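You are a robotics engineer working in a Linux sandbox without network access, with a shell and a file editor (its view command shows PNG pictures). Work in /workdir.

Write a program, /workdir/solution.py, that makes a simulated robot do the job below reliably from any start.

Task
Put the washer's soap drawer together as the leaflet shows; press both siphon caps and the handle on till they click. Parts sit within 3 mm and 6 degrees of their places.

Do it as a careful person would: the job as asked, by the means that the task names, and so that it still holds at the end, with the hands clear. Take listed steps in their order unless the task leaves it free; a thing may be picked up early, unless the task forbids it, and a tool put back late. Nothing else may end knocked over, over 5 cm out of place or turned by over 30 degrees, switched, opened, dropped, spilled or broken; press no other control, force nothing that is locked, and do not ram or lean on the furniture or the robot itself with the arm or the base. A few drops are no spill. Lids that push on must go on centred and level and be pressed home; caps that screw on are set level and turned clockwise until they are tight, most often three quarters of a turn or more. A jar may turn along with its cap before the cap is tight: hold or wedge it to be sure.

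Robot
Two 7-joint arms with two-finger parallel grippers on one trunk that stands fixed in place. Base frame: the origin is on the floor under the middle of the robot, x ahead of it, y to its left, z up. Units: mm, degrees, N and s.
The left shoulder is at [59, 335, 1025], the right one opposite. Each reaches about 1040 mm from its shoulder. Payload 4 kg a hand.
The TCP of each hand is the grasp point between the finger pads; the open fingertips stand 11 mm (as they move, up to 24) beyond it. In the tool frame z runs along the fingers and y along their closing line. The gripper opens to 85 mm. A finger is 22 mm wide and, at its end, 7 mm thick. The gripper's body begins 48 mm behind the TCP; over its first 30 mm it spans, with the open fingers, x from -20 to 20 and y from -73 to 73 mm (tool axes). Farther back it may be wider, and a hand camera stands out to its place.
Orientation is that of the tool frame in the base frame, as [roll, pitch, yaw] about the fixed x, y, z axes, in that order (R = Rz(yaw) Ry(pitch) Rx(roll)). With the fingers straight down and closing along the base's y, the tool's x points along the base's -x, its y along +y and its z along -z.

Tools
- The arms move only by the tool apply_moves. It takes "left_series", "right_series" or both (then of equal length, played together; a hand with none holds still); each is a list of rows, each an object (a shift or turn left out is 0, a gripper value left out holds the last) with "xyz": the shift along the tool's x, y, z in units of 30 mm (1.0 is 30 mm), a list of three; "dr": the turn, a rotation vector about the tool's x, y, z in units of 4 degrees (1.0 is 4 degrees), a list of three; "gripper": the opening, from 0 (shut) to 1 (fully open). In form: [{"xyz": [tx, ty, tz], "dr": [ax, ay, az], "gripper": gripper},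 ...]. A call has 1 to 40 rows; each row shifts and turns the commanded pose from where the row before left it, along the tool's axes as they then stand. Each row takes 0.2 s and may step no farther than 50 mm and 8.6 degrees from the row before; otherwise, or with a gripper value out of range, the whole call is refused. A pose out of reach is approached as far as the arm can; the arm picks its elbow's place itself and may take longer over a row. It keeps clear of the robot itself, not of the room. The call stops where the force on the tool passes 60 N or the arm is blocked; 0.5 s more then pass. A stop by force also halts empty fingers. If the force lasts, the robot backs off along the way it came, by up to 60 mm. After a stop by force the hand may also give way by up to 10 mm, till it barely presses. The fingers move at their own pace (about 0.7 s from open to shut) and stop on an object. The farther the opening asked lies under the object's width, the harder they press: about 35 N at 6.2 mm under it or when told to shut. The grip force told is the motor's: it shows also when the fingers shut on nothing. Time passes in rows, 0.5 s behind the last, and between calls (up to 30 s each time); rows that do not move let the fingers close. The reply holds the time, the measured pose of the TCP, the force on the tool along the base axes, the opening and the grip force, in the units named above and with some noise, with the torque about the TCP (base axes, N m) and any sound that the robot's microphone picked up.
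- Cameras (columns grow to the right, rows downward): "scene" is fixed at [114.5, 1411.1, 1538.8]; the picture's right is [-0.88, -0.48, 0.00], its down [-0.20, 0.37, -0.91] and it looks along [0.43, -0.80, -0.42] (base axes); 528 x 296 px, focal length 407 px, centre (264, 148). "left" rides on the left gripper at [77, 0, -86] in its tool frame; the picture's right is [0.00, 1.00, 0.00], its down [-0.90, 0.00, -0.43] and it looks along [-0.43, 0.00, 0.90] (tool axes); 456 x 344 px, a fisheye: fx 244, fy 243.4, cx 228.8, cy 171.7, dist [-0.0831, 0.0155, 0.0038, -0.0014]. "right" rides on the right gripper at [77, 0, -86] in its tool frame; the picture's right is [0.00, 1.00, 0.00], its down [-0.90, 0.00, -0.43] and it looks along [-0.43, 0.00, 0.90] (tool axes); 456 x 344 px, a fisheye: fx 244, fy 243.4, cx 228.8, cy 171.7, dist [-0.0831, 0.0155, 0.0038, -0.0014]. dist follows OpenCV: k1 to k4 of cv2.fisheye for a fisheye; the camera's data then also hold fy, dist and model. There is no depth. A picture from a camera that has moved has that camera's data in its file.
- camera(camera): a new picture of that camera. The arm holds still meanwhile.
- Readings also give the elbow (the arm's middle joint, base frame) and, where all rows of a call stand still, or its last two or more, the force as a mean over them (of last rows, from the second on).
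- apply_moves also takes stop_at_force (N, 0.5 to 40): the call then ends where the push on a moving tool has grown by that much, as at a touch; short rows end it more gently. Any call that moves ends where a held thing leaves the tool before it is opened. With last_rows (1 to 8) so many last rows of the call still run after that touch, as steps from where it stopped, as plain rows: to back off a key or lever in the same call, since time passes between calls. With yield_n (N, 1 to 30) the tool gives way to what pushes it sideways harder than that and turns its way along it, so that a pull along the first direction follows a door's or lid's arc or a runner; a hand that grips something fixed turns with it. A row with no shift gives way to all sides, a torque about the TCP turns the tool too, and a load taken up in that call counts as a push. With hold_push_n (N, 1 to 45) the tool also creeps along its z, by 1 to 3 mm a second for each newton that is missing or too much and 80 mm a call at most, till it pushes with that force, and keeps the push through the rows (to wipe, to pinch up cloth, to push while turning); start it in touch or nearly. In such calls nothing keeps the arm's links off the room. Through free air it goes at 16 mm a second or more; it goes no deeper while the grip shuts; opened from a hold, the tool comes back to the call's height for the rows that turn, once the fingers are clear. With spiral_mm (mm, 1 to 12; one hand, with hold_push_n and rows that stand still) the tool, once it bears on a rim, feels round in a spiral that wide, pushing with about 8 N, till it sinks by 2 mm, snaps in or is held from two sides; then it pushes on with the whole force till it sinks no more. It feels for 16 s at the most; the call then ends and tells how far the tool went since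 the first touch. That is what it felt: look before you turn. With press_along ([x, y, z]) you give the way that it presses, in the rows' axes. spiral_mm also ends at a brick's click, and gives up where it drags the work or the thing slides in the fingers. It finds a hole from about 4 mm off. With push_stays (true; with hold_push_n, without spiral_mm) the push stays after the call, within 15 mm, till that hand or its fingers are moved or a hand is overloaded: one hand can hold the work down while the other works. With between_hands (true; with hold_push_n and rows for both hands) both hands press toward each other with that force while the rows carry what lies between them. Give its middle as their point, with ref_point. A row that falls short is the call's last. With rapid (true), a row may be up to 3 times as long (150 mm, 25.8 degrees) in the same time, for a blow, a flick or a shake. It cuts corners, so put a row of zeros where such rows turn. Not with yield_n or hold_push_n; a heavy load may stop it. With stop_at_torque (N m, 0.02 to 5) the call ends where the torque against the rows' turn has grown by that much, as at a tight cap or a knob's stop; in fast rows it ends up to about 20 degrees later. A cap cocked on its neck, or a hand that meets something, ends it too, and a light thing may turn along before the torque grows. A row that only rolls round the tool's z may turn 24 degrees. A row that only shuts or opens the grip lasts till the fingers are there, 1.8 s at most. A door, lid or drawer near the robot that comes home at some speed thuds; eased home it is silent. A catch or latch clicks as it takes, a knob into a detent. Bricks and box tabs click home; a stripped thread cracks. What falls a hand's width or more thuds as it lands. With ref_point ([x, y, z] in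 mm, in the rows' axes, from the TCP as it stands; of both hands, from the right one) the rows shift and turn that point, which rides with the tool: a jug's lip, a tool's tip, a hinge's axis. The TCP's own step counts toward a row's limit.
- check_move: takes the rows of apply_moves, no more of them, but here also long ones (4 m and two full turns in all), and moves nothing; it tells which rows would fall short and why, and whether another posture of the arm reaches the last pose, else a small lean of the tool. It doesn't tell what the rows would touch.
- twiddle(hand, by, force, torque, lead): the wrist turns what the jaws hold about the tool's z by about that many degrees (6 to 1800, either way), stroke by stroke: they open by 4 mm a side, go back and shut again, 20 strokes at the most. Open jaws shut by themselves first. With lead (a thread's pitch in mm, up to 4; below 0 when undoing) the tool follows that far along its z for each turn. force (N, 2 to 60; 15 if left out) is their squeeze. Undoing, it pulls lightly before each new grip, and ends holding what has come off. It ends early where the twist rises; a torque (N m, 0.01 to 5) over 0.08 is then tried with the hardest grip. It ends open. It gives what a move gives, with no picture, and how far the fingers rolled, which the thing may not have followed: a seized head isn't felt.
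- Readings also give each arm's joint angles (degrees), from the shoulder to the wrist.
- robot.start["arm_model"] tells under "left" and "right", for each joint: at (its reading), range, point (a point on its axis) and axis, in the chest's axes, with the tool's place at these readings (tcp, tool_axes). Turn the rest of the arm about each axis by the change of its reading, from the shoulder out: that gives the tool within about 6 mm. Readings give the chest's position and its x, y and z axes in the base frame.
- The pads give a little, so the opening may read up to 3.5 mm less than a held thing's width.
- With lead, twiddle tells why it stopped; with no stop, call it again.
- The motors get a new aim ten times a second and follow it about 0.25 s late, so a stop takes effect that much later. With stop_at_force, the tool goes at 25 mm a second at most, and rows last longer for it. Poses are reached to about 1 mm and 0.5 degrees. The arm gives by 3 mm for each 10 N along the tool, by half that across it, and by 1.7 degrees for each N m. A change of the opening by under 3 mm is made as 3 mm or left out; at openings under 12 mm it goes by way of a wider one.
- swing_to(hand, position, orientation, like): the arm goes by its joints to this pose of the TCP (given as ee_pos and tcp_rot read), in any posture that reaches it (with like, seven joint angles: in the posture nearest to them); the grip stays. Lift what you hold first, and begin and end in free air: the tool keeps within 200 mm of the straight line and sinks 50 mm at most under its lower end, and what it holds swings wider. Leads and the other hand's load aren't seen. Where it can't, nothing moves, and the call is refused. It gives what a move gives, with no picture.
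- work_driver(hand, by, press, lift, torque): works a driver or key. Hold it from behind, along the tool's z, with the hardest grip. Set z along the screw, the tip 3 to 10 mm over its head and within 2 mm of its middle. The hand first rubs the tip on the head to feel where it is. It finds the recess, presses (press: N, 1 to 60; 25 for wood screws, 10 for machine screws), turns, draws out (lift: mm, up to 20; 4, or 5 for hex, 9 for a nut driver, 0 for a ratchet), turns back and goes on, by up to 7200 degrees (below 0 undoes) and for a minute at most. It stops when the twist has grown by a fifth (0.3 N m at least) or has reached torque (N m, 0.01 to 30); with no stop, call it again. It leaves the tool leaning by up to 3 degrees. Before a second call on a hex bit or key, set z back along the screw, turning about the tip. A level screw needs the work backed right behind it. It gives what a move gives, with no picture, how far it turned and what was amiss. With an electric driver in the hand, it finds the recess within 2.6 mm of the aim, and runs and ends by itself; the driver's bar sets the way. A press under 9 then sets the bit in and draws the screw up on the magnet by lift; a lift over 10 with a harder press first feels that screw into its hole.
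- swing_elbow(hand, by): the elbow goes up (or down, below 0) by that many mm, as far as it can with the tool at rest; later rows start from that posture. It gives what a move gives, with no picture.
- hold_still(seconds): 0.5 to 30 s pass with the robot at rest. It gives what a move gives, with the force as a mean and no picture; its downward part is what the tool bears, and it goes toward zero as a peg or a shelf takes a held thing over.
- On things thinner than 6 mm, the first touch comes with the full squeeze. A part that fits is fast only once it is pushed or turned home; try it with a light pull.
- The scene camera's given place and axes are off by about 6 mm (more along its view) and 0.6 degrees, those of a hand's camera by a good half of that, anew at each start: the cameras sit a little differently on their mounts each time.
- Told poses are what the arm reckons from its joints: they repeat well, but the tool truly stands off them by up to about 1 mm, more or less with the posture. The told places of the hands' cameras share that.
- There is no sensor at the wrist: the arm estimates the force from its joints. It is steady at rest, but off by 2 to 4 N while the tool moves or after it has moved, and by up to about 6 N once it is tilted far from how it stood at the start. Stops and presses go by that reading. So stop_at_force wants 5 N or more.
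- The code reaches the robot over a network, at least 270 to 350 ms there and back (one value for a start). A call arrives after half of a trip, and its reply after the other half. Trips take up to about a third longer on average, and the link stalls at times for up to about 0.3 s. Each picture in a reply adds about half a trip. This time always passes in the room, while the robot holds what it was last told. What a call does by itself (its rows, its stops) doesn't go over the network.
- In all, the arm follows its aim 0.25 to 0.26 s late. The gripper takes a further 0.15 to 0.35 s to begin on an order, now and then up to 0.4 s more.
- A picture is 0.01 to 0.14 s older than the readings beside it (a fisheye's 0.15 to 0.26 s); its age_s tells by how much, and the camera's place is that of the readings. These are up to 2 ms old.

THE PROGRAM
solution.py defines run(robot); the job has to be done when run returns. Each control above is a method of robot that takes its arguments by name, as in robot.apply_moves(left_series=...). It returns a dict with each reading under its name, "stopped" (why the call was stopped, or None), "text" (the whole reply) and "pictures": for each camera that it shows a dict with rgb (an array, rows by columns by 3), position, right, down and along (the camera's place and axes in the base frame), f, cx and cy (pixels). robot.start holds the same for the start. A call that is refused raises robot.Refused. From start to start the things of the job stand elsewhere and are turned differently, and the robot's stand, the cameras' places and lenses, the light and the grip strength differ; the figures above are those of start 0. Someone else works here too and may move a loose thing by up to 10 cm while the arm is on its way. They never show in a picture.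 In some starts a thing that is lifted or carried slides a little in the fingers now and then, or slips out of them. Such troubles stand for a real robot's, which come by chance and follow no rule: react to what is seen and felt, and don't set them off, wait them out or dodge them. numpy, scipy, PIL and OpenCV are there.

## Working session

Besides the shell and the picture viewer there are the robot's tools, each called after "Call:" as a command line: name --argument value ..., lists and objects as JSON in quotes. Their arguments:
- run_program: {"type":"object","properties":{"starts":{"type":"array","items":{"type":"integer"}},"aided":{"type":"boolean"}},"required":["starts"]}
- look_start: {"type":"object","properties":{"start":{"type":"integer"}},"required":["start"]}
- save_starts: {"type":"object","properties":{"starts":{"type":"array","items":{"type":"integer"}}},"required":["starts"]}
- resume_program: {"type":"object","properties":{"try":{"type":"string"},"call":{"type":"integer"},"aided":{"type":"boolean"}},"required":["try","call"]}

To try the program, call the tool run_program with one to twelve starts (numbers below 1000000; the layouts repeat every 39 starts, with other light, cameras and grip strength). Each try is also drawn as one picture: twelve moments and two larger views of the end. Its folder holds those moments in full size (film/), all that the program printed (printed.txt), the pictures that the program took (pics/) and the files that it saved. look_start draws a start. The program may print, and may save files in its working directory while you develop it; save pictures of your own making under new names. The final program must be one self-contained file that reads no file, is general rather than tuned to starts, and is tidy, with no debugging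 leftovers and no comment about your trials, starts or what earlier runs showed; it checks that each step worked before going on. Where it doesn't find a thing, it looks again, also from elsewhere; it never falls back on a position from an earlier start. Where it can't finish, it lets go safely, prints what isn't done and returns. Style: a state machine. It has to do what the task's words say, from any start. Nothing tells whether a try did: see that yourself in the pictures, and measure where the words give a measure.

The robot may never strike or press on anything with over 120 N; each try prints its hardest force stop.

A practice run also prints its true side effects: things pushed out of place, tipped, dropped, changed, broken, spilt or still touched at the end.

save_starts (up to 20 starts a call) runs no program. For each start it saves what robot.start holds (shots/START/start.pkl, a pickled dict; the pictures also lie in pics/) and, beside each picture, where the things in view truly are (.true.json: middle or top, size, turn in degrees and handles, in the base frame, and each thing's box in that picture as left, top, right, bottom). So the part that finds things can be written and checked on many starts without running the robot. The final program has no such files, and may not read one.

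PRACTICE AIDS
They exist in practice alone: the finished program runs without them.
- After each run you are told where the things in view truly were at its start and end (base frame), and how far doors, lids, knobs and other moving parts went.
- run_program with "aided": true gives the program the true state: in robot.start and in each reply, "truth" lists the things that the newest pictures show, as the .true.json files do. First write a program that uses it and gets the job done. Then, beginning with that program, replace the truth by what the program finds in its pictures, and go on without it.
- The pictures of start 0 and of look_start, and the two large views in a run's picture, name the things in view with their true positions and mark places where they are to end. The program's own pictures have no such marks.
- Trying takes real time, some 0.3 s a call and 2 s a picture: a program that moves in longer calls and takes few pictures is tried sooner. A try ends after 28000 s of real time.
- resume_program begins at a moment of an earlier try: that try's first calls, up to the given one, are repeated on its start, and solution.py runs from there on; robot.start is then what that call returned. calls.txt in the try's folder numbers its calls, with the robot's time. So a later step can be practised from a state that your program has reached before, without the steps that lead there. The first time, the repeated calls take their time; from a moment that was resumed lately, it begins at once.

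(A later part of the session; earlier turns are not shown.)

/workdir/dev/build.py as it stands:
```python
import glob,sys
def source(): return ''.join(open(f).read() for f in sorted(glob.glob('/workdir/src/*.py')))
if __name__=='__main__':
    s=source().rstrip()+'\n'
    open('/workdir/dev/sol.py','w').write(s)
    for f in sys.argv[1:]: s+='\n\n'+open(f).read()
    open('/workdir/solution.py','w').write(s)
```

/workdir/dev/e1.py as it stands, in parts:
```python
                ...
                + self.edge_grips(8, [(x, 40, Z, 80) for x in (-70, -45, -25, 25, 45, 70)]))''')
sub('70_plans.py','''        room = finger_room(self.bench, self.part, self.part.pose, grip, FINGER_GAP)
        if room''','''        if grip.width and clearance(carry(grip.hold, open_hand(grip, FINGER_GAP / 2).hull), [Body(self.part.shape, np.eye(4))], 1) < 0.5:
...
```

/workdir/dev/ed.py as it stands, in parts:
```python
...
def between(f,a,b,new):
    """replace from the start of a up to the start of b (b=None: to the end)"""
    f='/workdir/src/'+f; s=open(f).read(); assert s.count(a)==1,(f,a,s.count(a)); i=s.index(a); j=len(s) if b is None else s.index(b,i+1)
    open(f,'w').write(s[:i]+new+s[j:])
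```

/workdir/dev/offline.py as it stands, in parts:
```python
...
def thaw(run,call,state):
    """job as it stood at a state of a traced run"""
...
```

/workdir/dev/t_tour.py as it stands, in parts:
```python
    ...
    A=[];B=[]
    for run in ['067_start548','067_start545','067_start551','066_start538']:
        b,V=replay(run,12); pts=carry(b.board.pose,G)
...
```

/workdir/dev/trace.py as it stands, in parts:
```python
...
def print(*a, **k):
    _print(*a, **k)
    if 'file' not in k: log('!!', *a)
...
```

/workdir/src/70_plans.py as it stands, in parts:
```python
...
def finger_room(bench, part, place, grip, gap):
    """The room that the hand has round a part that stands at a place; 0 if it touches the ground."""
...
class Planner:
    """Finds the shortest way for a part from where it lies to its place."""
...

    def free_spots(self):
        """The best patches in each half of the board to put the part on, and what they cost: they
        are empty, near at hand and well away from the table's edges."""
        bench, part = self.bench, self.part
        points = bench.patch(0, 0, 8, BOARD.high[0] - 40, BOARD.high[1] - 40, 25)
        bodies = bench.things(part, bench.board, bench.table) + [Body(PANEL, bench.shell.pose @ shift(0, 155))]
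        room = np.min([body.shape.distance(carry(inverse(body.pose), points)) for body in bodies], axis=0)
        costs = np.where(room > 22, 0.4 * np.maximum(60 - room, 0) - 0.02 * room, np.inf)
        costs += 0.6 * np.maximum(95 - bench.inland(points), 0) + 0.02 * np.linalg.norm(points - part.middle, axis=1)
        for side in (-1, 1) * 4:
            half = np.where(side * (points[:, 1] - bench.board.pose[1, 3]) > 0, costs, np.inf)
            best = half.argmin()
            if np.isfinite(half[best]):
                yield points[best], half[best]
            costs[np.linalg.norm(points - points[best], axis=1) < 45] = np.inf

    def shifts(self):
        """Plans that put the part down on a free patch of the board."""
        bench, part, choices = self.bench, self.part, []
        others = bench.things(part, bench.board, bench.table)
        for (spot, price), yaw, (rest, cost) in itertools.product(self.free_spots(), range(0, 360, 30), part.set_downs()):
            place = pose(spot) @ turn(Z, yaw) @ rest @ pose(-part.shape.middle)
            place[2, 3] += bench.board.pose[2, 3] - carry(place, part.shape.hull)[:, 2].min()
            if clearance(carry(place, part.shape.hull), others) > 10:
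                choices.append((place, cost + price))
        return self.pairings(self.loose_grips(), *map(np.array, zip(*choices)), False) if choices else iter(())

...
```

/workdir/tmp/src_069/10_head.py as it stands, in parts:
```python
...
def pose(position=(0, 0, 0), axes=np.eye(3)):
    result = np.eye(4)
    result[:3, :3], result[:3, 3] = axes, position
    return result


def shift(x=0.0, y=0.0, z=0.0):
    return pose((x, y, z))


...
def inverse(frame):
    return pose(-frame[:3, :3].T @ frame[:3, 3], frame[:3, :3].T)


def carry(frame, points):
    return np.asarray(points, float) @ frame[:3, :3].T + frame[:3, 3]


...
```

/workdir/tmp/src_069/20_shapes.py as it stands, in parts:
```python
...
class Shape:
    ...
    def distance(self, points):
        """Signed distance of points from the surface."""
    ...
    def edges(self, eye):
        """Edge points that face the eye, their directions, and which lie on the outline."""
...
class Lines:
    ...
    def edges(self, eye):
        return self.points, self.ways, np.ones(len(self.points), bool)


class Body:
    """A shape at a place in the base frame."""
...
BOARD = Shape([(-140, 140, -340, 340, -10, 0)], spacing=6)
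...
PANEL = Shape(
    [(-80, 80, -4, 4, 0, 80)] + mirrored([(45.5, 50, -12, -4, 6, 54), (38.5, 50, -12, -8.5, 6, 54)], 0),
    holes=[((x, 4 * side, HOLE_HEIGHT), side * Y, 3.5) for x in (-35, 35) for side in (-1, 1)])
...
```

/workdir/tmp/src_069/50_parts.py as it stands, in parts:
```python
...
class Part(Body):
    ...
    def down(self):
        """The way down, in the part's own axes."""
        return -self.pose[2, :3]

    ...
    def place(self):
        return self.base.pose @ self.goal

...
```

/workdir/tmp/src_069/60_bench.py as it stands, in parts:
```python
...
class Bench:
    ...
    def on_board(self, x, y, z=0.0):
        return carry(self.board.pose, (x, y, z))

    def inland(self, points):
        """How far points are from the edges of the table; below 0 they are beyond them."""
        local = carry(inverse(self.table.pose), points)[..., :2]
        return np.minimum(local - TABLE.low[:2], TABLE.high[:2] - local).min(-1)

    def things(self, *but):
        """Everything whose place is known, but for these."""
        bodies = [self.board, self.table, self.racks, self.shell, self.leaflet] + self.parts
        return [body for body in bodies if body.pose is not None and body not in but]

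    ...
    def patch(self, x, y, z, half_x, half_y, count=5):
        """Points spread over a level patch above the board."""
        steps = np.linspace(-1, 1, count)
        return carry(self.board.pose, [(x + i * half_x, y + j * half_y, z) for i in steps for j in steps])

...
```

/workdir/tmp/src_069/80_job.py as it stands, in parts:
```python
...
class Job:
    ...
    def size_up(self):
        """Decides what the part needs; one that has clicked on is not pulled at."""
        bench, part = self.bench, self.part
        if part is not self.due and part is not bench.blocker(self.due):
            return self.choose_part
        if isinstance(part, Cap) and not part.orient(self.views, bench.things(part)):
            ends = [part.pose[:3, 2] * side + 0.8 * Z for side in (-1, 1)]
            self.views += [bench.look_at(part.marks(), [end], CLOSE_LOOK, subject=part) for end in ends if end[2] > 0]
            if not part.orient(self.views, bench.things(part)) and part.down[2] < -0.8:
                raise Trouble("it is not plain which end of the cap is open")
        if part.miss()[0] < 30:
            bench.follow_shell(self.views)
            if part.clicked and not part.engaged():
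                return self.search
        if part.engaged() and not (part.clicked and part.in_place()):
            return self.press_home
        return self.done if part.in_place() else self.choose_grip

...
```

```bash
cd /workdir/dev; export OMP_NUM_THREADS=1 OPENBLAS_NUM_THREADS=1; cat > t_spots2.py <<'E'
from offline import *
for c in [('055_start70',501),('066_start538',452)]:
    job=thaw(*c,'choose_grip'); b,p=job.bench,job.part
    print(c,'board',b.board.pose[:3,3].round(),'down',p.down.round(2))
    P=Planner(b,p)
    print([(carry(inverse(b.board.pose),s)[:2].round().tolist(),round(float(k))) for s,k in P.free_spots()])
    pts=b.patch(0,0,8,BOARD.high[0]-40,BOARD.high[1]-40,25)
    for x,y in [(-100,275),(-100,225),(-100,175),(-100,-150),(-100,-250),(-100,125),(-83,275),(-75,250),(-58,275),(-58,225),(-58,-150),(50,275)]:
        P.free_spots=lambda: iter([(b.on_board(x,y,8),0.0)])
        pls=list(itertools.islice(P.shifts(),30))
        print((x,y),len(pls),[(pl.arm.name[0],(pl.place@pl.grip.hold)[:3,2].round(1).tolist(),round(finger_room(b,p,pl.place,pl.grip,5))) for pl in pls[:3]])
E
python3 t_spots2.py; grep -n -A22 "== choose_grip \[handle" ../runs/066_start538/log.txt | cut -c1-170 | head -60
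```

```text
('055_start70', 501) board [428. -50. 750.] down [ 0. -0.  1.]
[([-58.0, -150.0], 13), ([-50.0, 200.0], 2), ([-50.0, -25.0], 15), ([50.0, 275.0], 4), ([33.0, -250.0], 15), ([-58.0, 250.0], 5), ([-58.0, -75.0], 16), ([-8.0, 250.0], 12)]
(-100, 275) 28 [('l', [0.2, 0.8, -0.6], 8), ('l', [0.2, 0.8, -0.6], 8), ('l', [0.0, 0.8, -0.6], 8)]
(-100, 225) 30 [('l', [0.2, 0.8, -0.6], 8), ('l', [0.2, 0.8, -0.6], 8), ('l', [0.0, 0.8, -0.6], 8)]
(-100, 175) 24 [('l', [0.2, 0.8, -0.6], 8), ('l', [0.2, 0.8, -0.6], 8), ('l', [0.0, 0.8, -0.6], 8)]
(-100, -150) 8 [('r', [-0.2, -0.8, -0.6], 8), ('r', [-0.2, -0.8, -0.6], 8), ('r', [-0.2, -0.8, -0.6], 8)]
(-100, -250) 10 [('r', [-0.2, -0.8, -0.6], 8), ('r', [-0.2, 0.8, -0.6], 8), ('r', [-0.2, 0.8, -0.6], 8)]
(-100, 125) 24 [('l', [0.2, 0.8, -0.6], 8), ('l', [0.2, 0.8, -0.6], 8), ('l', [0.0, 0.8, -0.6], 8)]
(-83, 275) 0 []
(-75, 250) 0 []
(-58, 275) 0 []
(-58, 225) 0 []
(-58, -150) 0 []
(50, 275) 0 []
('066_start538', 452) board [428. -50. 750.] down [-0. -0.  1.]
[([-58.0, -150.0], 13), ([-50.0, 200.0], 2), ([-50.0, -25.0], 15), ([50.0, 275.0], 4), ([33.0, -250.0], 15), ([-58.0, 250.0], 5), ([-58.0, -75.0], 16), ([-8.0, 250.0], 12)]
(-100, 275) 28 [('l', [0.2, 0.8, -0.6], 8), ('l', [0.2, 0.8, -0.6], 8), ('l', [0.0, 0.8, -0.6], 8)]
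(-100, 225) 30 [('l', [0.2, 0.8, -0.6], 8), ('l', [0.2, 0.8, -0.6], 8), ('l', [0.0, 0.8, -0.6], 8)]
(-100, 175) 24 [('l', [0.2, 0.8, -0.6], 8), ('l', [0.2, 0.8, -0.6], 8), ('l', [0.7, 0.5, -0.6], 8)]
(-100, -150) 8 [('r', [-0.2, -0.8, -0.6], 8), ('r', [-0.2, -0.8, -0.6], 8), ('r', [-0.2, -0.8, -0.6], 8)]
(-100, -250) 10 [('r', [-0.2, 0.8, -0.6], 8), ('r', [-0.2, -0.8, -0.6], 8), ('r', [-0.2, -0.8, -0.6], 8)]
(-100, 125) 24 [('l', [0.2, 0.8, -0.6], 8), ('l', [0.2, 0.8, -0.6], 8), ('l', [0.7, 0.5, -0.6], 8)]
(-83, 275) 0 []
(-75, 250) 0 []
(-58, 275) 0 []
(-58, 225) 0 []
(-58, -150) 0 []
(50, 275) 0 []
305:== choose_grip [handle] t=1104 cpu=184 views=83 call=452
306-  plan left shift w 16 tilts [10.0, 51.0] slack [34.0, 43.0] room [7.6, 8.0] to [-100.0, 262.0, 29.0]
307-== reach [handle] t=1104 cpu=185 views=83 call=452
308-  reach [0.64] [-0.1, 0.1, 0.0, 0.2, 0.1, -0.0] [0.5, 0.5, 0.4]
309-== take [handle] t=1114 cpu=186 views=84 call=456
310-   call l 7 {'stop_at_force': 10} F [-2.0, 2.0, 2.0] open 26.4 0.1  
311-   call l 3  F [-2.0, 2.0, 2.0] open 16.0 30.8  
312-   call l 7 {'stop_at_force': 11} F [-2.0, 2.0, -1.0] open 16.0 29.9  
313-== set_down [handle] t=1124 cpu=186 views=84 call=461
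314-   call l 3  F [-1.0, 4.0, 1.0] open 16.0 30.9  
315-   call l 3  F [-1.0, 3.0, 1.0] open 16.0 30.4  
316-   call l 3  F [-1.0, 3.0, -0.0] open 16.0 31.3  
317-   call l 9 {'stop_at_force': 7} F [-3.0, 3.0, 4.0] open 16.0 30.8  
318-== choose_part [handle] t=1148 cpu=186 views=84 call=471
319-== find [handle] t=1148 cpu=186 views=84 call=471
320-  spot handle False [-100.0, 274.5, 17.9]  [0.48] [0.3, 5.7, 9.8] [84, 85]
321-== look_round [handle] t=1160 cpu=188 views=86 call=478
322-  spot handle True [-100.1, 269.0, 7.8] [-0.01, -1.0, 0.02] [0.45, 0.0, 0.79, 0.79, 0.79, 0.47, 0.47, 0.48] [0.2, 0.1, -0.3] [84, 85, 86, 87]
323-== size_up [handle] t=1198 cpu=200 views=89 call=489
324:== choose_grip [handle] t=1198 cpu=200 views=89 call=489
325-  plan right final w 14 tilts [1.0, 0.0] slack [11.0, 29.0] room [8.0, 1.0] to [53.0, 109.0, 45.0]
326-== reach [handle] t=1198 cpu=200 views=89 call=489
327-  reach [0.78] [-0.1, 0.1, -0.1, 0.1, -0.1, -0.0] [0.2, 0.0, -0.3]
328-== take [handle] t=1227 cpu=201 views=90 call=497
329-   call r 7 {'stop_at_force': 10} F [-1.0, -2.0, 0.0] open 23.7 0.0  
330-   call r 3  F [-0.0, -2.0, 0.0] open 14.1 30.4  
331-   call r 7 {'stop_at_force': 11} F [0.0, -2.0, 0.0] open 14.1 30.6  
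332-== aim [handle] t=1236 cpu=201 views=90 call=501
333-  gauge handle 0.71 moved [0.6, -0.4, 0.6, 0.9, -0.4, 0.0] to place [-0.5, -0.7, 18.5, 1.1, -0.5, 0.2] shell [-0.2, -0.3, 0.0, 0.0, 0.1, 0.0] [0.7, 0.0, 0.1] [90, 91,
334-== fit [handle] t=1280 cpu=208 views=94 call=515
335-   call r 3  F [-1.0, -1.0, -0.0] open 14.1 30.9 [-0.0, -0.5, 12.6, -1.6, -0.1, -0.1] 
336-   call r 7 {'stop_at_force': 12} F [-0.0, -2.0, -0.0] open 14.1 31.0 [0.3, -0.3, 4.5, -1.6, -0.1, -0.1] 
337-   call r 4 {'stop_at_force': 14} F [0.0, 1.0, -0.0] open 14.1 31.4 [-0.2, -0.5, 1.7, -1.1, -0.2, -0.1] 
338-== press [handle] t=1289 cpu=209 views=94 call=518
339-   call r 3  F [-0.0, 4.0, -0.0] open 14.1 30.7 [-0.0, -0.8, 0.4, -0.9, -0.2, -0.1] 
340-   call r 3  F [2.0, 8.0, -1.0] open 14.1 31.0 [-0.2, -0.8, -0.3, -0.5, -0.3, -0.3] heard: snap
341-   call r 3  F [-0.0, -0.0, 0.0] open 14.1 31.1 [-0.2, -0.7, -0.3, -0.5, -0.3, -0.2] 
342-== release [handle] t=1293 cpu=209 views=94 call=521
343-== check [handle] t=1301 cpu=209 views=94 call=525
344-  gauge handle 0.75 moved [1.2, -1.5, 1.9, -5.8, 0.6, -0.0] to place [-0.1, -1.4, 0.1, -4.7, 0.0, -0.3] shell [-0.2, -0.2, 0.0, 0.0, -0.0, -0.0] [0.1, -1.0, -0.2] [94
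345-== done [handle] t=1301 cpu=210 views=96 call=527
346-== choose_part [handle] t=1301 cpu=210 views=96 call=527
```

```bash
cd /workdir/dev; export OMP_NUM_THREADS=1 OPENBLAS_NUM_THREADS=1; python3 - <<'E'
from ed import *
between('70_plans.py','    def free_spots(self):','    def shifts(self):','''    def free_spots(self):
        """The best patches in each half of the board to put the part on, and what they cost: they are
        empty, near at hand and well away from the table's edges.  A part that cannot roll may, as
        a last choice, go by an edge, where a leaning hand has more room."""
        bench, part = self.bench, self.part
        points = bench.patch(0, 0, 8, BOARD.high[0] - 40, BOARD.high[1] - 40, 25)
        bodies = bench.things(part, bench.board, bench.table) + [Body(PANEL, bench.shell.pose @ shift(0, 155))]
        room = np.min([body.shape.distance(carry(inverse(body.pose), points)) for body in bodies], axis=0)
        costs = np.where(room > 22, 0.4 * np.maximum(60 - room, 0) - 0.02 * room, np.inf)
        perils = 0.6 * np.maximum(95 - bench.inland(points), 0) + 0.02 * np.linalg.norm(points - part.middle, axis=1)
        for rank, side in itertools.product(range(4 if part.shape.round else 6), (-1, 1)):
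            half = np.where(side * (points[:, 1] - bench.board.pose[1, 3]) > 0, costs + perils * (rank < 4), np.inf)
            best = half.argmin()
            if np.isfinite(half[best]):
                yield points[best], costs[best] + perils[best]
            costs[np.linalg.norm(points - points[best], axis=1) < 45] = np.inf

''')
E
timeout 560 python3 t_spots.py 1 > ../tmp/spots_new2.txt 2>&1; diff <(sed 's/ cpu.*//' ../tmp/spots_new.txt) <(sed 's/ cpu.*//' ../tmp/spots_new2.txt); python3 t_spots2.py | grep '^\[' ; cat t_rand.py
```

```text
5c5
< ('055_start52', 465, 'handle') l shift from [ 60. 210.] to [-50. 200.  16.] inland 105 tilt 35 slack [29. 34.] room 8
---
> ('055_start52', 465, 'handle') l shift from [ 60. 210.] to [-50. 200.  16.] inland 105 tilt 35 slack [29. 32.] room 8
7c7
< ('055_start70', 501, 'handle') NONE
---
> ('055_start70', 501, 'handle') l shift from [129. 200.] to [-100.  225.   17.] inland 55 tilt 51 slack [33. 42.] room 8
14c14
< ('063_start313', 447, 'handle') l shift from [108. 209.] to [-50. 200.   8.] inland 105 tilt 10 slack [18. 23.] room 8
---
> ('063_start313', 447, 'handle') l shift from [108. 209.] to [-50. 200.   8.] inland 105 tilt 10 slack [18. 28.] room 8
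23c23
< ('064_start247', 440, 'handle') l shift from [ 60. 210.] to [-50. 200.  16.] inland 105 tilt 35 slack [29. 33.] room 8
---
> ('064_start247', 440, 'handle') l shift from [ 60. 210.] to [-50. 200.  16.] inland 105 tilt 35 slack [29. 34.] room 8
30c30
< ('066_start538', 452, 'handle') NONE
---
> ('066_start538', 452, 'handle') l shift from [129. 199.] to [-100.  225.   17.] inland 55 tilt 51 slack [34. 42.] room 8
35c35
< ('067_start547', 509, 'handle') l shift from [108. 210.] to [-50. 200.   8.] inland 105 tilt 10 slack [19. 23.] room 8
---
> ('067_start547', 509, 'handle') l shift from [108. 210.] to [-50. 200.   8.] inland 105 tilt 10 slack [19. 37.] room 8
38,39c38,39
< ('068_start555', 539, 'handle') l shift from [ 87. 170.] to [-50. 200.   8.] inland 105 tilt 0 slack [23. 30.] room 8
< ('068_start557', 503, 'handle') l shift from [ 17. 171.] to [-50. 200.   8.] inland 105 tilt 10 slack [20. 22.] room 8
---
> ('068_start555', 539, 'handle') l shift from [ 87. 170.] to [-50. 200.   8.] inland 105 tilt 0 slack [23. 36.] room 8
> ('068_start557', 503, 'handle') l shift from [ 17. 171.] to [-50. 200.   8.] inland 105 tilt 10 slack [20. 27.] room 8
[([-58.0, -150.0], 13), ([-50.0, 200.0], 2), ([-50.0, -25.0], 15), ([50.0, 275.0], 4), ([33.0, -250.0], 15), ([-58.0, 250.0], 5), ([-58.0, -75.0], 16), ([-8.0, 250.0], 12), ([-100.0, -125.0], 30), ([-100.0, 225.0], 27), ([-100.0, -250.0], 33), ([-100.0, 175.0], 27)]
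[([-58.0, -150.0], 13), ([-50.0, 200.0], 2), ([-50.0, -25.0], 15), ([50.0, 275.0], 4), ([33.0, -250.0], 15), ([-58.0, 250.0], 5), ([-58.0, -75.0], 16), ([-8.0, 250.0], 12), ([-100.0, -125.0], 30), ([-100.0, 225.0], 27), ([-100.0, -250.0], 33), ([-100.0, 175.0], 27)]
from t_syn import *
kind,n,seed=sys.argv[1],int(sys.argv[2]),int(sys.argv[3]); R=np.random.default_rng(seed)
for i in range(n):
    s=int(R.choice([1,4,7,9,12,13,18,20,22,23,24,25]))
    b=bench_for(s); k=dict(gap=1,cap=1,long=2,plate=3,flap=6,cover=7,panel=8,handle=9,inshell=5)[kind]; p=b.parts[k]
    for q in b.parts[:k]: q.pose=q.place
    g=b.ground(p)
    while True:
        x,y=(R.uniform(-85,-30),R.uniform(-130,100)) if kind=='gap' else (R.uniform(70,110),R.uniform(-100,60)) if kind=='inshell' else (R.uniform(-60,130),R.uniform(-300,-150)) if kind in ('flap','plate') else (R.uniform(-130,130),R.uniform(-330,330))
        yaw=R.uniform(0,360) if kind!='inshell' else R.choice([0,180]); rest=p.rests[R.integers(len(p.rests))] if kind not in('gap','cap') else p.rests[0]
        if kind=='cover' and R.random()<.6: rest=turn(Y,180+R.choice([-25,18]))
        P=g.settle(p.shape,[pose(b.on_board(x,y))@turn(Z,yaw)@rest@pose(-p.shape.middle)])[0]
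        h=carry(P,p.shape.hull)
        if h[:,2].min()<(755 if kind=='inshell' else 751) and clearance(h[h[:,2]>754.5] if kind=='inshell' else h,b.things(p,b.board,b.table))>0.2: break
    p.pose=P
    print(s,int(x),int(y),int(yaw),show(b,p),flush=True)
```

```bash
cd /workdir/dev; export OMP_NUM_THREADS=1 OPENBLAS_NUM_THREADS=1; cat t_syn.py; (for k in handle; do timeout 250 python3 t_rand.py $k 40 5 > ../tmp/r_new_$k.txt 2>&1; done); cut -c1-200 ../tmp/r_new_handle.txt
```

```text
"""synthetic planner test on true layouts"""
from offline import *
def bench_for(s):
    T=truth(s); b=Bench(Fake(pickle.load(open(f'/workdir/shots/{s}/start.pkl','rb'))))
    c=[t for t in T if 'board' in t['name']][0]['centre']; b.lay_out(shift(c[0],c[1],750)); b.shell.pose=b.board.pose@SHELL_STANDS
    L=([t for t in T if 'leaflet' in t['name']]+[dict(centre=(c[0]+257,c[1]),yaw=-90)])[0]; b.leaflet.pose=shift(*L['centre'][:2],750)@turn(Z,L['yaw']+90)@shift(-257)@LEAFLET_STANDS
    caps=[t for t in T if 'cap' in t['name']]
    for p in b.parts:
        if p.rack is not None: p.pose=b.board.pose@p.rack
        t=caps.pop(0) if isinstance(p,Cap) else [t for t in T if p.name in t['name']][0]
        p.t=t
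        if isinstance(p,Cap): p.pose=pose(t['centre'])@turn(Z,t['yaw']+90)@turn(X,-90)@pose(-p.shape.middle)
        if isinstance(p,Cover): p.pose=pose(t['centre'])@turn(Z,t['yaw'])@pose(-p.shape.middle)
        if isinstance(p,Handle): p.pose=pose(t['centre'])@turn(Z,t['yaw'])@turn(X,-90)@pose(-p.shape.middle)
    return b
def show(b,p,n=4):
    out=[]
    for k in range(n):
        t0=time.time(); pl=Planner(b,p).best()
        if pl is None: out.append(f'NO PLAN {time.time()-t0:.0f}s'); break
        t=p.pose@pl.grip.hold; u=pl.place@pl.grip.hold
        out.append(f"{pl.arm.name[0]} w{pl.grip.width:.0f} t{angle(t[:3,2],-Z):.0f}/{angle(u[:3,2],-Z):.0f} s{pl.arm.slack([t,u]).min():.0f} r{finger_room(b,p,p.pose,pl.grip,pl.gap):.0f} {time.time()-t0:.0f}s"+(f" pass t{angle((pl.place@pl.onward.grip.hold)[:3,2],-Z):.0f}" if pl.onward else ''))
        p.pose=pl.place
        if pl.final or p.topples() or pl.onward: break
    return ' > '.join(out)
if __name__=='__main__':
  for s in [int(a) for a in sys.argv[1:]]:
    b=bench_for(s); out=[]
    for p in b.parts:
        if isinstance(p,Cap): out.append(f"[{carry(inverse(b.board.pose),p.middle).round()[:2]} {p.t['yaw']}]")
        r=show(b,p)
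        if isinstance(p,(Cap,Handle)) or 'NO' in r or '>' in r or 'pass' in r: out.append(p.name[-5:]+': '+r)
        p.pose=p.place
    print(s,' | '.join(out),flush=True)
22 -115 -76 147 l w14 t10/10 s27 r8 1s > r w14 t0/0 s36 r8 0s
1 -117 329 234 l w16 t0/50 s19 r8 2s
7 -114 36 97 l w16 t0/35 s28 r8 0s
24 -113 118 313 l w16 t10/36 s27 r8 0s
7 102 245 6 l w16 t0/50 s16 r8 1s
22 -45 202 113 r w14 t0/0 s25 r8 0s
4 -68 -118 287 r w16 t0/35 s22 r8 0s
18 1 -174 5 l w14 t0/0 s23 r7 1s > l w14 t0/0 s9 r6 0s
25 -107 227 132 l w16 t10/51 s25 r8 1s
25 -31 140 220 l w16 t0/50 s13 r8 2s
7 -90 140 305 l w16 t0/50 s15 r8 2s
12 -25 -329 151 r w14 t0/0 s12 r8 1s > l w14 t0/0 s14 r8 0s
12 127 -206 296 r w14 t0/0 s25 r8 1s > l w14 t0/0 s6 r8 0s
4 -129 -201 123 l w14 t0/0 s32 r8 0s
25 49 130 2 NO PLAN 2s
22 -91 -189 73 r w14 t0/0 s5 r8 0s
9 74 291 135 l w16 t0/50 s26 r8 1s
24 -41 213 83 l w16 t0/50 s14 r8 2s
22 1 148 192 r w16 t10/51 s17 r8 1s
22 -65 -286 69 r w16 t10/36 s18 r8 0s
22 -105 287 131 l w14 t0/0 s3 r8 0s
18 -129 -290 77 l w14 t0/0 s9 r8 0s
22 26 317 320 l w16 t0/35 s18 r8 0s
23 29 278 36 l w14 t0/0 s25 r8 0s
25 -27 185 116 l w16 t0/50 s12 r8 2s
24 -32 250 150 l w16 t0/50 s8 r8 1s
23 -36 -290 99 r w16 t0/35 s23 r8 0s
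25 -113 27 159 l w14 t10/10 s26 r8 1s > l w14 t0/0 s11 r8 0s
7 -89 276 48 l w14 t0/0 s16 r8 0s
22 117 -255 147 r w16 t0/35 s29 r8 0s
1 -125 -285 334 r w16 t0/50 s21 r8 1s
24 -62 -13 89 l w16 t0/50 s23 r2 2s
22 -82 -63 266 l w16 t0/50 s34 r8 2s
22 -80 -110 153 l w16 t0/50 s28 r8 4s
12 -112 -87 340 l w16 t0/35 s22 r8 1s
23 -40 209 143 l w16 t0/35 s22 r8 0s
23 -126 329 343 l w14 t10/10 s22 r8 0s > l w14 t0/0 s16 r8 0s
22 -120 -283 56 r w16 t20/40 s26 r8 0s
18 -128 -291 21 r w16 t20/40 s25 r8 0s
25 82 -319 335 r w16 t0/50 s27 r8 1s
```

```bash
cd /workdir/dev; export OMP_NUM_THREADS=1 OPENBLAS_NUM_THREADS=1; sed -i "s#^import glob,sys#import glob,sys,os#; s#glob.glob('/workdir/src/\*.py')#glob.glob(os.environ.get('SRC','/workdir/src')+'/*.py')#" build.py
SRC=/workdir/tmp/src_069 timeout 100 python3 t_rand.py handle 40 5 > ../tmp/r_old_handle.txt 2>&1
for k in plate flap cover; do SRC=/workdir/tmp/src_069 timeout 80 python3 t_rand.py $k 14 5 > ../tmp/r_old_$k.txt 2>&1; timeout 80 python3 t_rand.py $k 14 5 > ../tmp/r_new_$k.txt 2>&1; done
for k in handle plate flap cover; do for v in old new; do echo $k $v n=$(wc -l < ../tmp/r_${v}_$k.txt) none=$(grep -c NO ../tmp/r_${v}_$k.txt) moves=$(grep -o '>' ../tmp/r_${v}_$k.txt | wc -l); done; done; for k in plate flap cover; do paste -d'|' <(cut -c1-95 ../tmp/r_old_$k.txt) <(cut -d' ' -f5- ../tmp/r_new_$k.txt| cut -c1-85); done
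```

```text
handle old n=40 none=1 moves=6
handle new n=40 none=1 moves=6
plate old n=14 none=0 moves=0
plate new n=14 none=0 moves=0
flap old n=14 none=0 moves=0
flap new n=14 none=0 moves=0
cover old n=14 none=0 moves=0
cover new n=14 none=0 moves=0
22 36 -264 5 r w63 t8/45 s18 r8 1s pass t55|r w63 t8/45 s18 r8 1s pass t55
25 -46 -171 298 r w48 t8/59 s18 r3 2s pass t31|r w48 t8/59 s18 r3 3s pass t31
4 40 -261 177 r w63 t0/51 s20 r8 0s pass t39|r w63 t0/41 s24 r8 1s pass t50
18 -39 -170 100 l w63 t8/39 s21 r7 1s pass t68|l w63 t8/44 s17 r7 2s pass t54
13 -46 -249 63 l w63 t8/53 s18 r3 2s pass t46|l w63 t8/53 s18 r3 2s pass t46
18 128 -249 39 r w48 t8/51 s21 r8 1s pass t39|r w48 t8/51 s21 r8 1s pass t39
13 -57 -247 229 l w25 t8/38 s22 r8 1s pass t46|l w25 t8/38 s25 r8 2s pass t46
4 -53 -152 0 l w63 t0/43 s20 r8 1s pass t48|l w63 t0/35 s37 r8 1s pass t56
25 -35 -150 264 l w63 t0/43 s20 r8 1s pass t48|l w63 t0/35 s33 r8 1s pass t56
12 -57 -251 165 l w63 t0/50 s20 r8 1s pass t40|l w63 t0/43 s23 r8 1s pass t48
1 34 -239 166 r w63 t0/38 s34 r7 1s pass t53|r w63 t0/49 s34 r7 1s pass t41
24 -54 -162 151 l w63 t0/43 s20 r8 1s pass t48|l w63 t0/35 s35 r8 1s pass t56
22 -57 -252 267 r w63 t8/21 s12 r8 1s pass t63|r w63 t8/21 s12 r8 1s pass t63
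9 129 -226 285 r w63 t8/41 s27 r5 1s pass t41|r w63 t8/34 s29 r5 1s pass t48
22 36 -264 5 r w63 t8/56 s18 r8 1s pass t50|r w63 t8/50 s18 r8 1s pass t48
25 -46 -171 298 l w63 t0/43 s20 r8 1s pass t52|l w63 t0/38 s23 r8 1s pass t53
4 40 -261 177 r w63 t0/34 s24 r8 1s pass t60|r w63 t0/57 s24 r8 1s pass t33
18 -39 -170 100 l w63 t0/46 s27 r8 1s pass t46|l w63 t0/43 s15 r8 1s pass t47
13 -46 -249 63 r w63 t8/24 s16 r8 1s pass t59|r w63 t8/24 s18 r8 1s pass t59
18 128 -249 39 r w48 t0/47 s20 r8 1s pass t55|r w48 t0/59 s20 r8 1s pass t31
13 -57 -247 229 r w48 t8/27 s27 r8 1s pass t67|r w48 t8/32 s27 r8 1s pass t59
4 -53 -152 0 l w63 t0/43 s20 r8 1s pass t52|l w63 t0/38 s23 r8 1s pass t53
25 42 -251 324 r w48 t0/34 s22 r8 1s pass t60|r w48 t0/57 s26 r8 1s pass t33
9 -57 -251 165 r w63 t0/34 s22 r8 1s pass t56|r w63 t0/34 s22 r8 1s pass t56
1 34 -239 166 r w63 t0/50 s34 r8 1s pass t43|r w63 t0/50 s34 r8 1s pass t43
24 -54 -162 151 r w63 t8/41 s27 r8 1s pass t60|r w63 t8/41 s23 r8 1s pass t60
22 -57 -252 267 r w63 t8/34 s16 r8 1s pass t48|r w63 t8/34 s16 r8 1s pass t48
9 129 -226 285 r w63 t8/40 s34 r8 1s pass t48|r w63 t8/40 s34 r8 1s pass t48
22 103 227 141 l w70 t3/81 s8 r8 1s pass t90|l w70 t3/86 s11 r8 1s pass t80
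20 -129 2 157 r w70 t18/93 s0 r8 1s pass t87|r w70 t18/93 s3 r8 0s pass t87
9 -13 197 84 l w70 t10/88 s9 r8 0s pass t78|l w70 t10/75 s18 r8 0s pass t91
23 -107 227 132 l w12 t10/10 s29 r8 0s|l w12 t10/10 s29 r8 0s
25 55 229 144 l w70 t3/73 s11 r8 0s pass t84|l w70 t3/73 s14 r8 0s pass t84
13 127 -206 296 r w70 t3/83 s19 r8 0s pass t87|r w70 t3/83 s27 r8 0s pass t87
12 -110 236 298 l w70 t13/60 s20 r8 0s pass t91|l w70 t13/72 s16 r8 0s pass t73
18 -42 193 143 l w70 t12/77 s1 r8 0s pass t84|l w70 t12/60 s18 r8 0s pass t93
22 -91 -189 73 r w70 t13/74 s23 r8 0s pass t77|r w70 t13/74 s23 r8 0s pass t77
25 -70 244 181 l w12 t0/0 s13 r8 0s|l w12 t0/0 s13 r8 0s
25 -117 -318 88 r w12 t20/20 s24 r8 0s|r w12 t20/20 s24 r8 0s
9 -103 233 142 r w12 t0/0 s25 r8 0s|r w12 t0/0 s25 r8 0s
1 -32 250 150 l w70 t12/71 s26 r1 0s pass t71|l w70 t12/73 s22 r1 0s pass t70
13 -114 -146 82 r w70 t5/80 s20 r8 0s pass t77|r w70 t5/80 s20 r8 0s pass t77
```

```bash
cd /workdir/dev; python3 build.py trace.py
```

```text
(no output)
```

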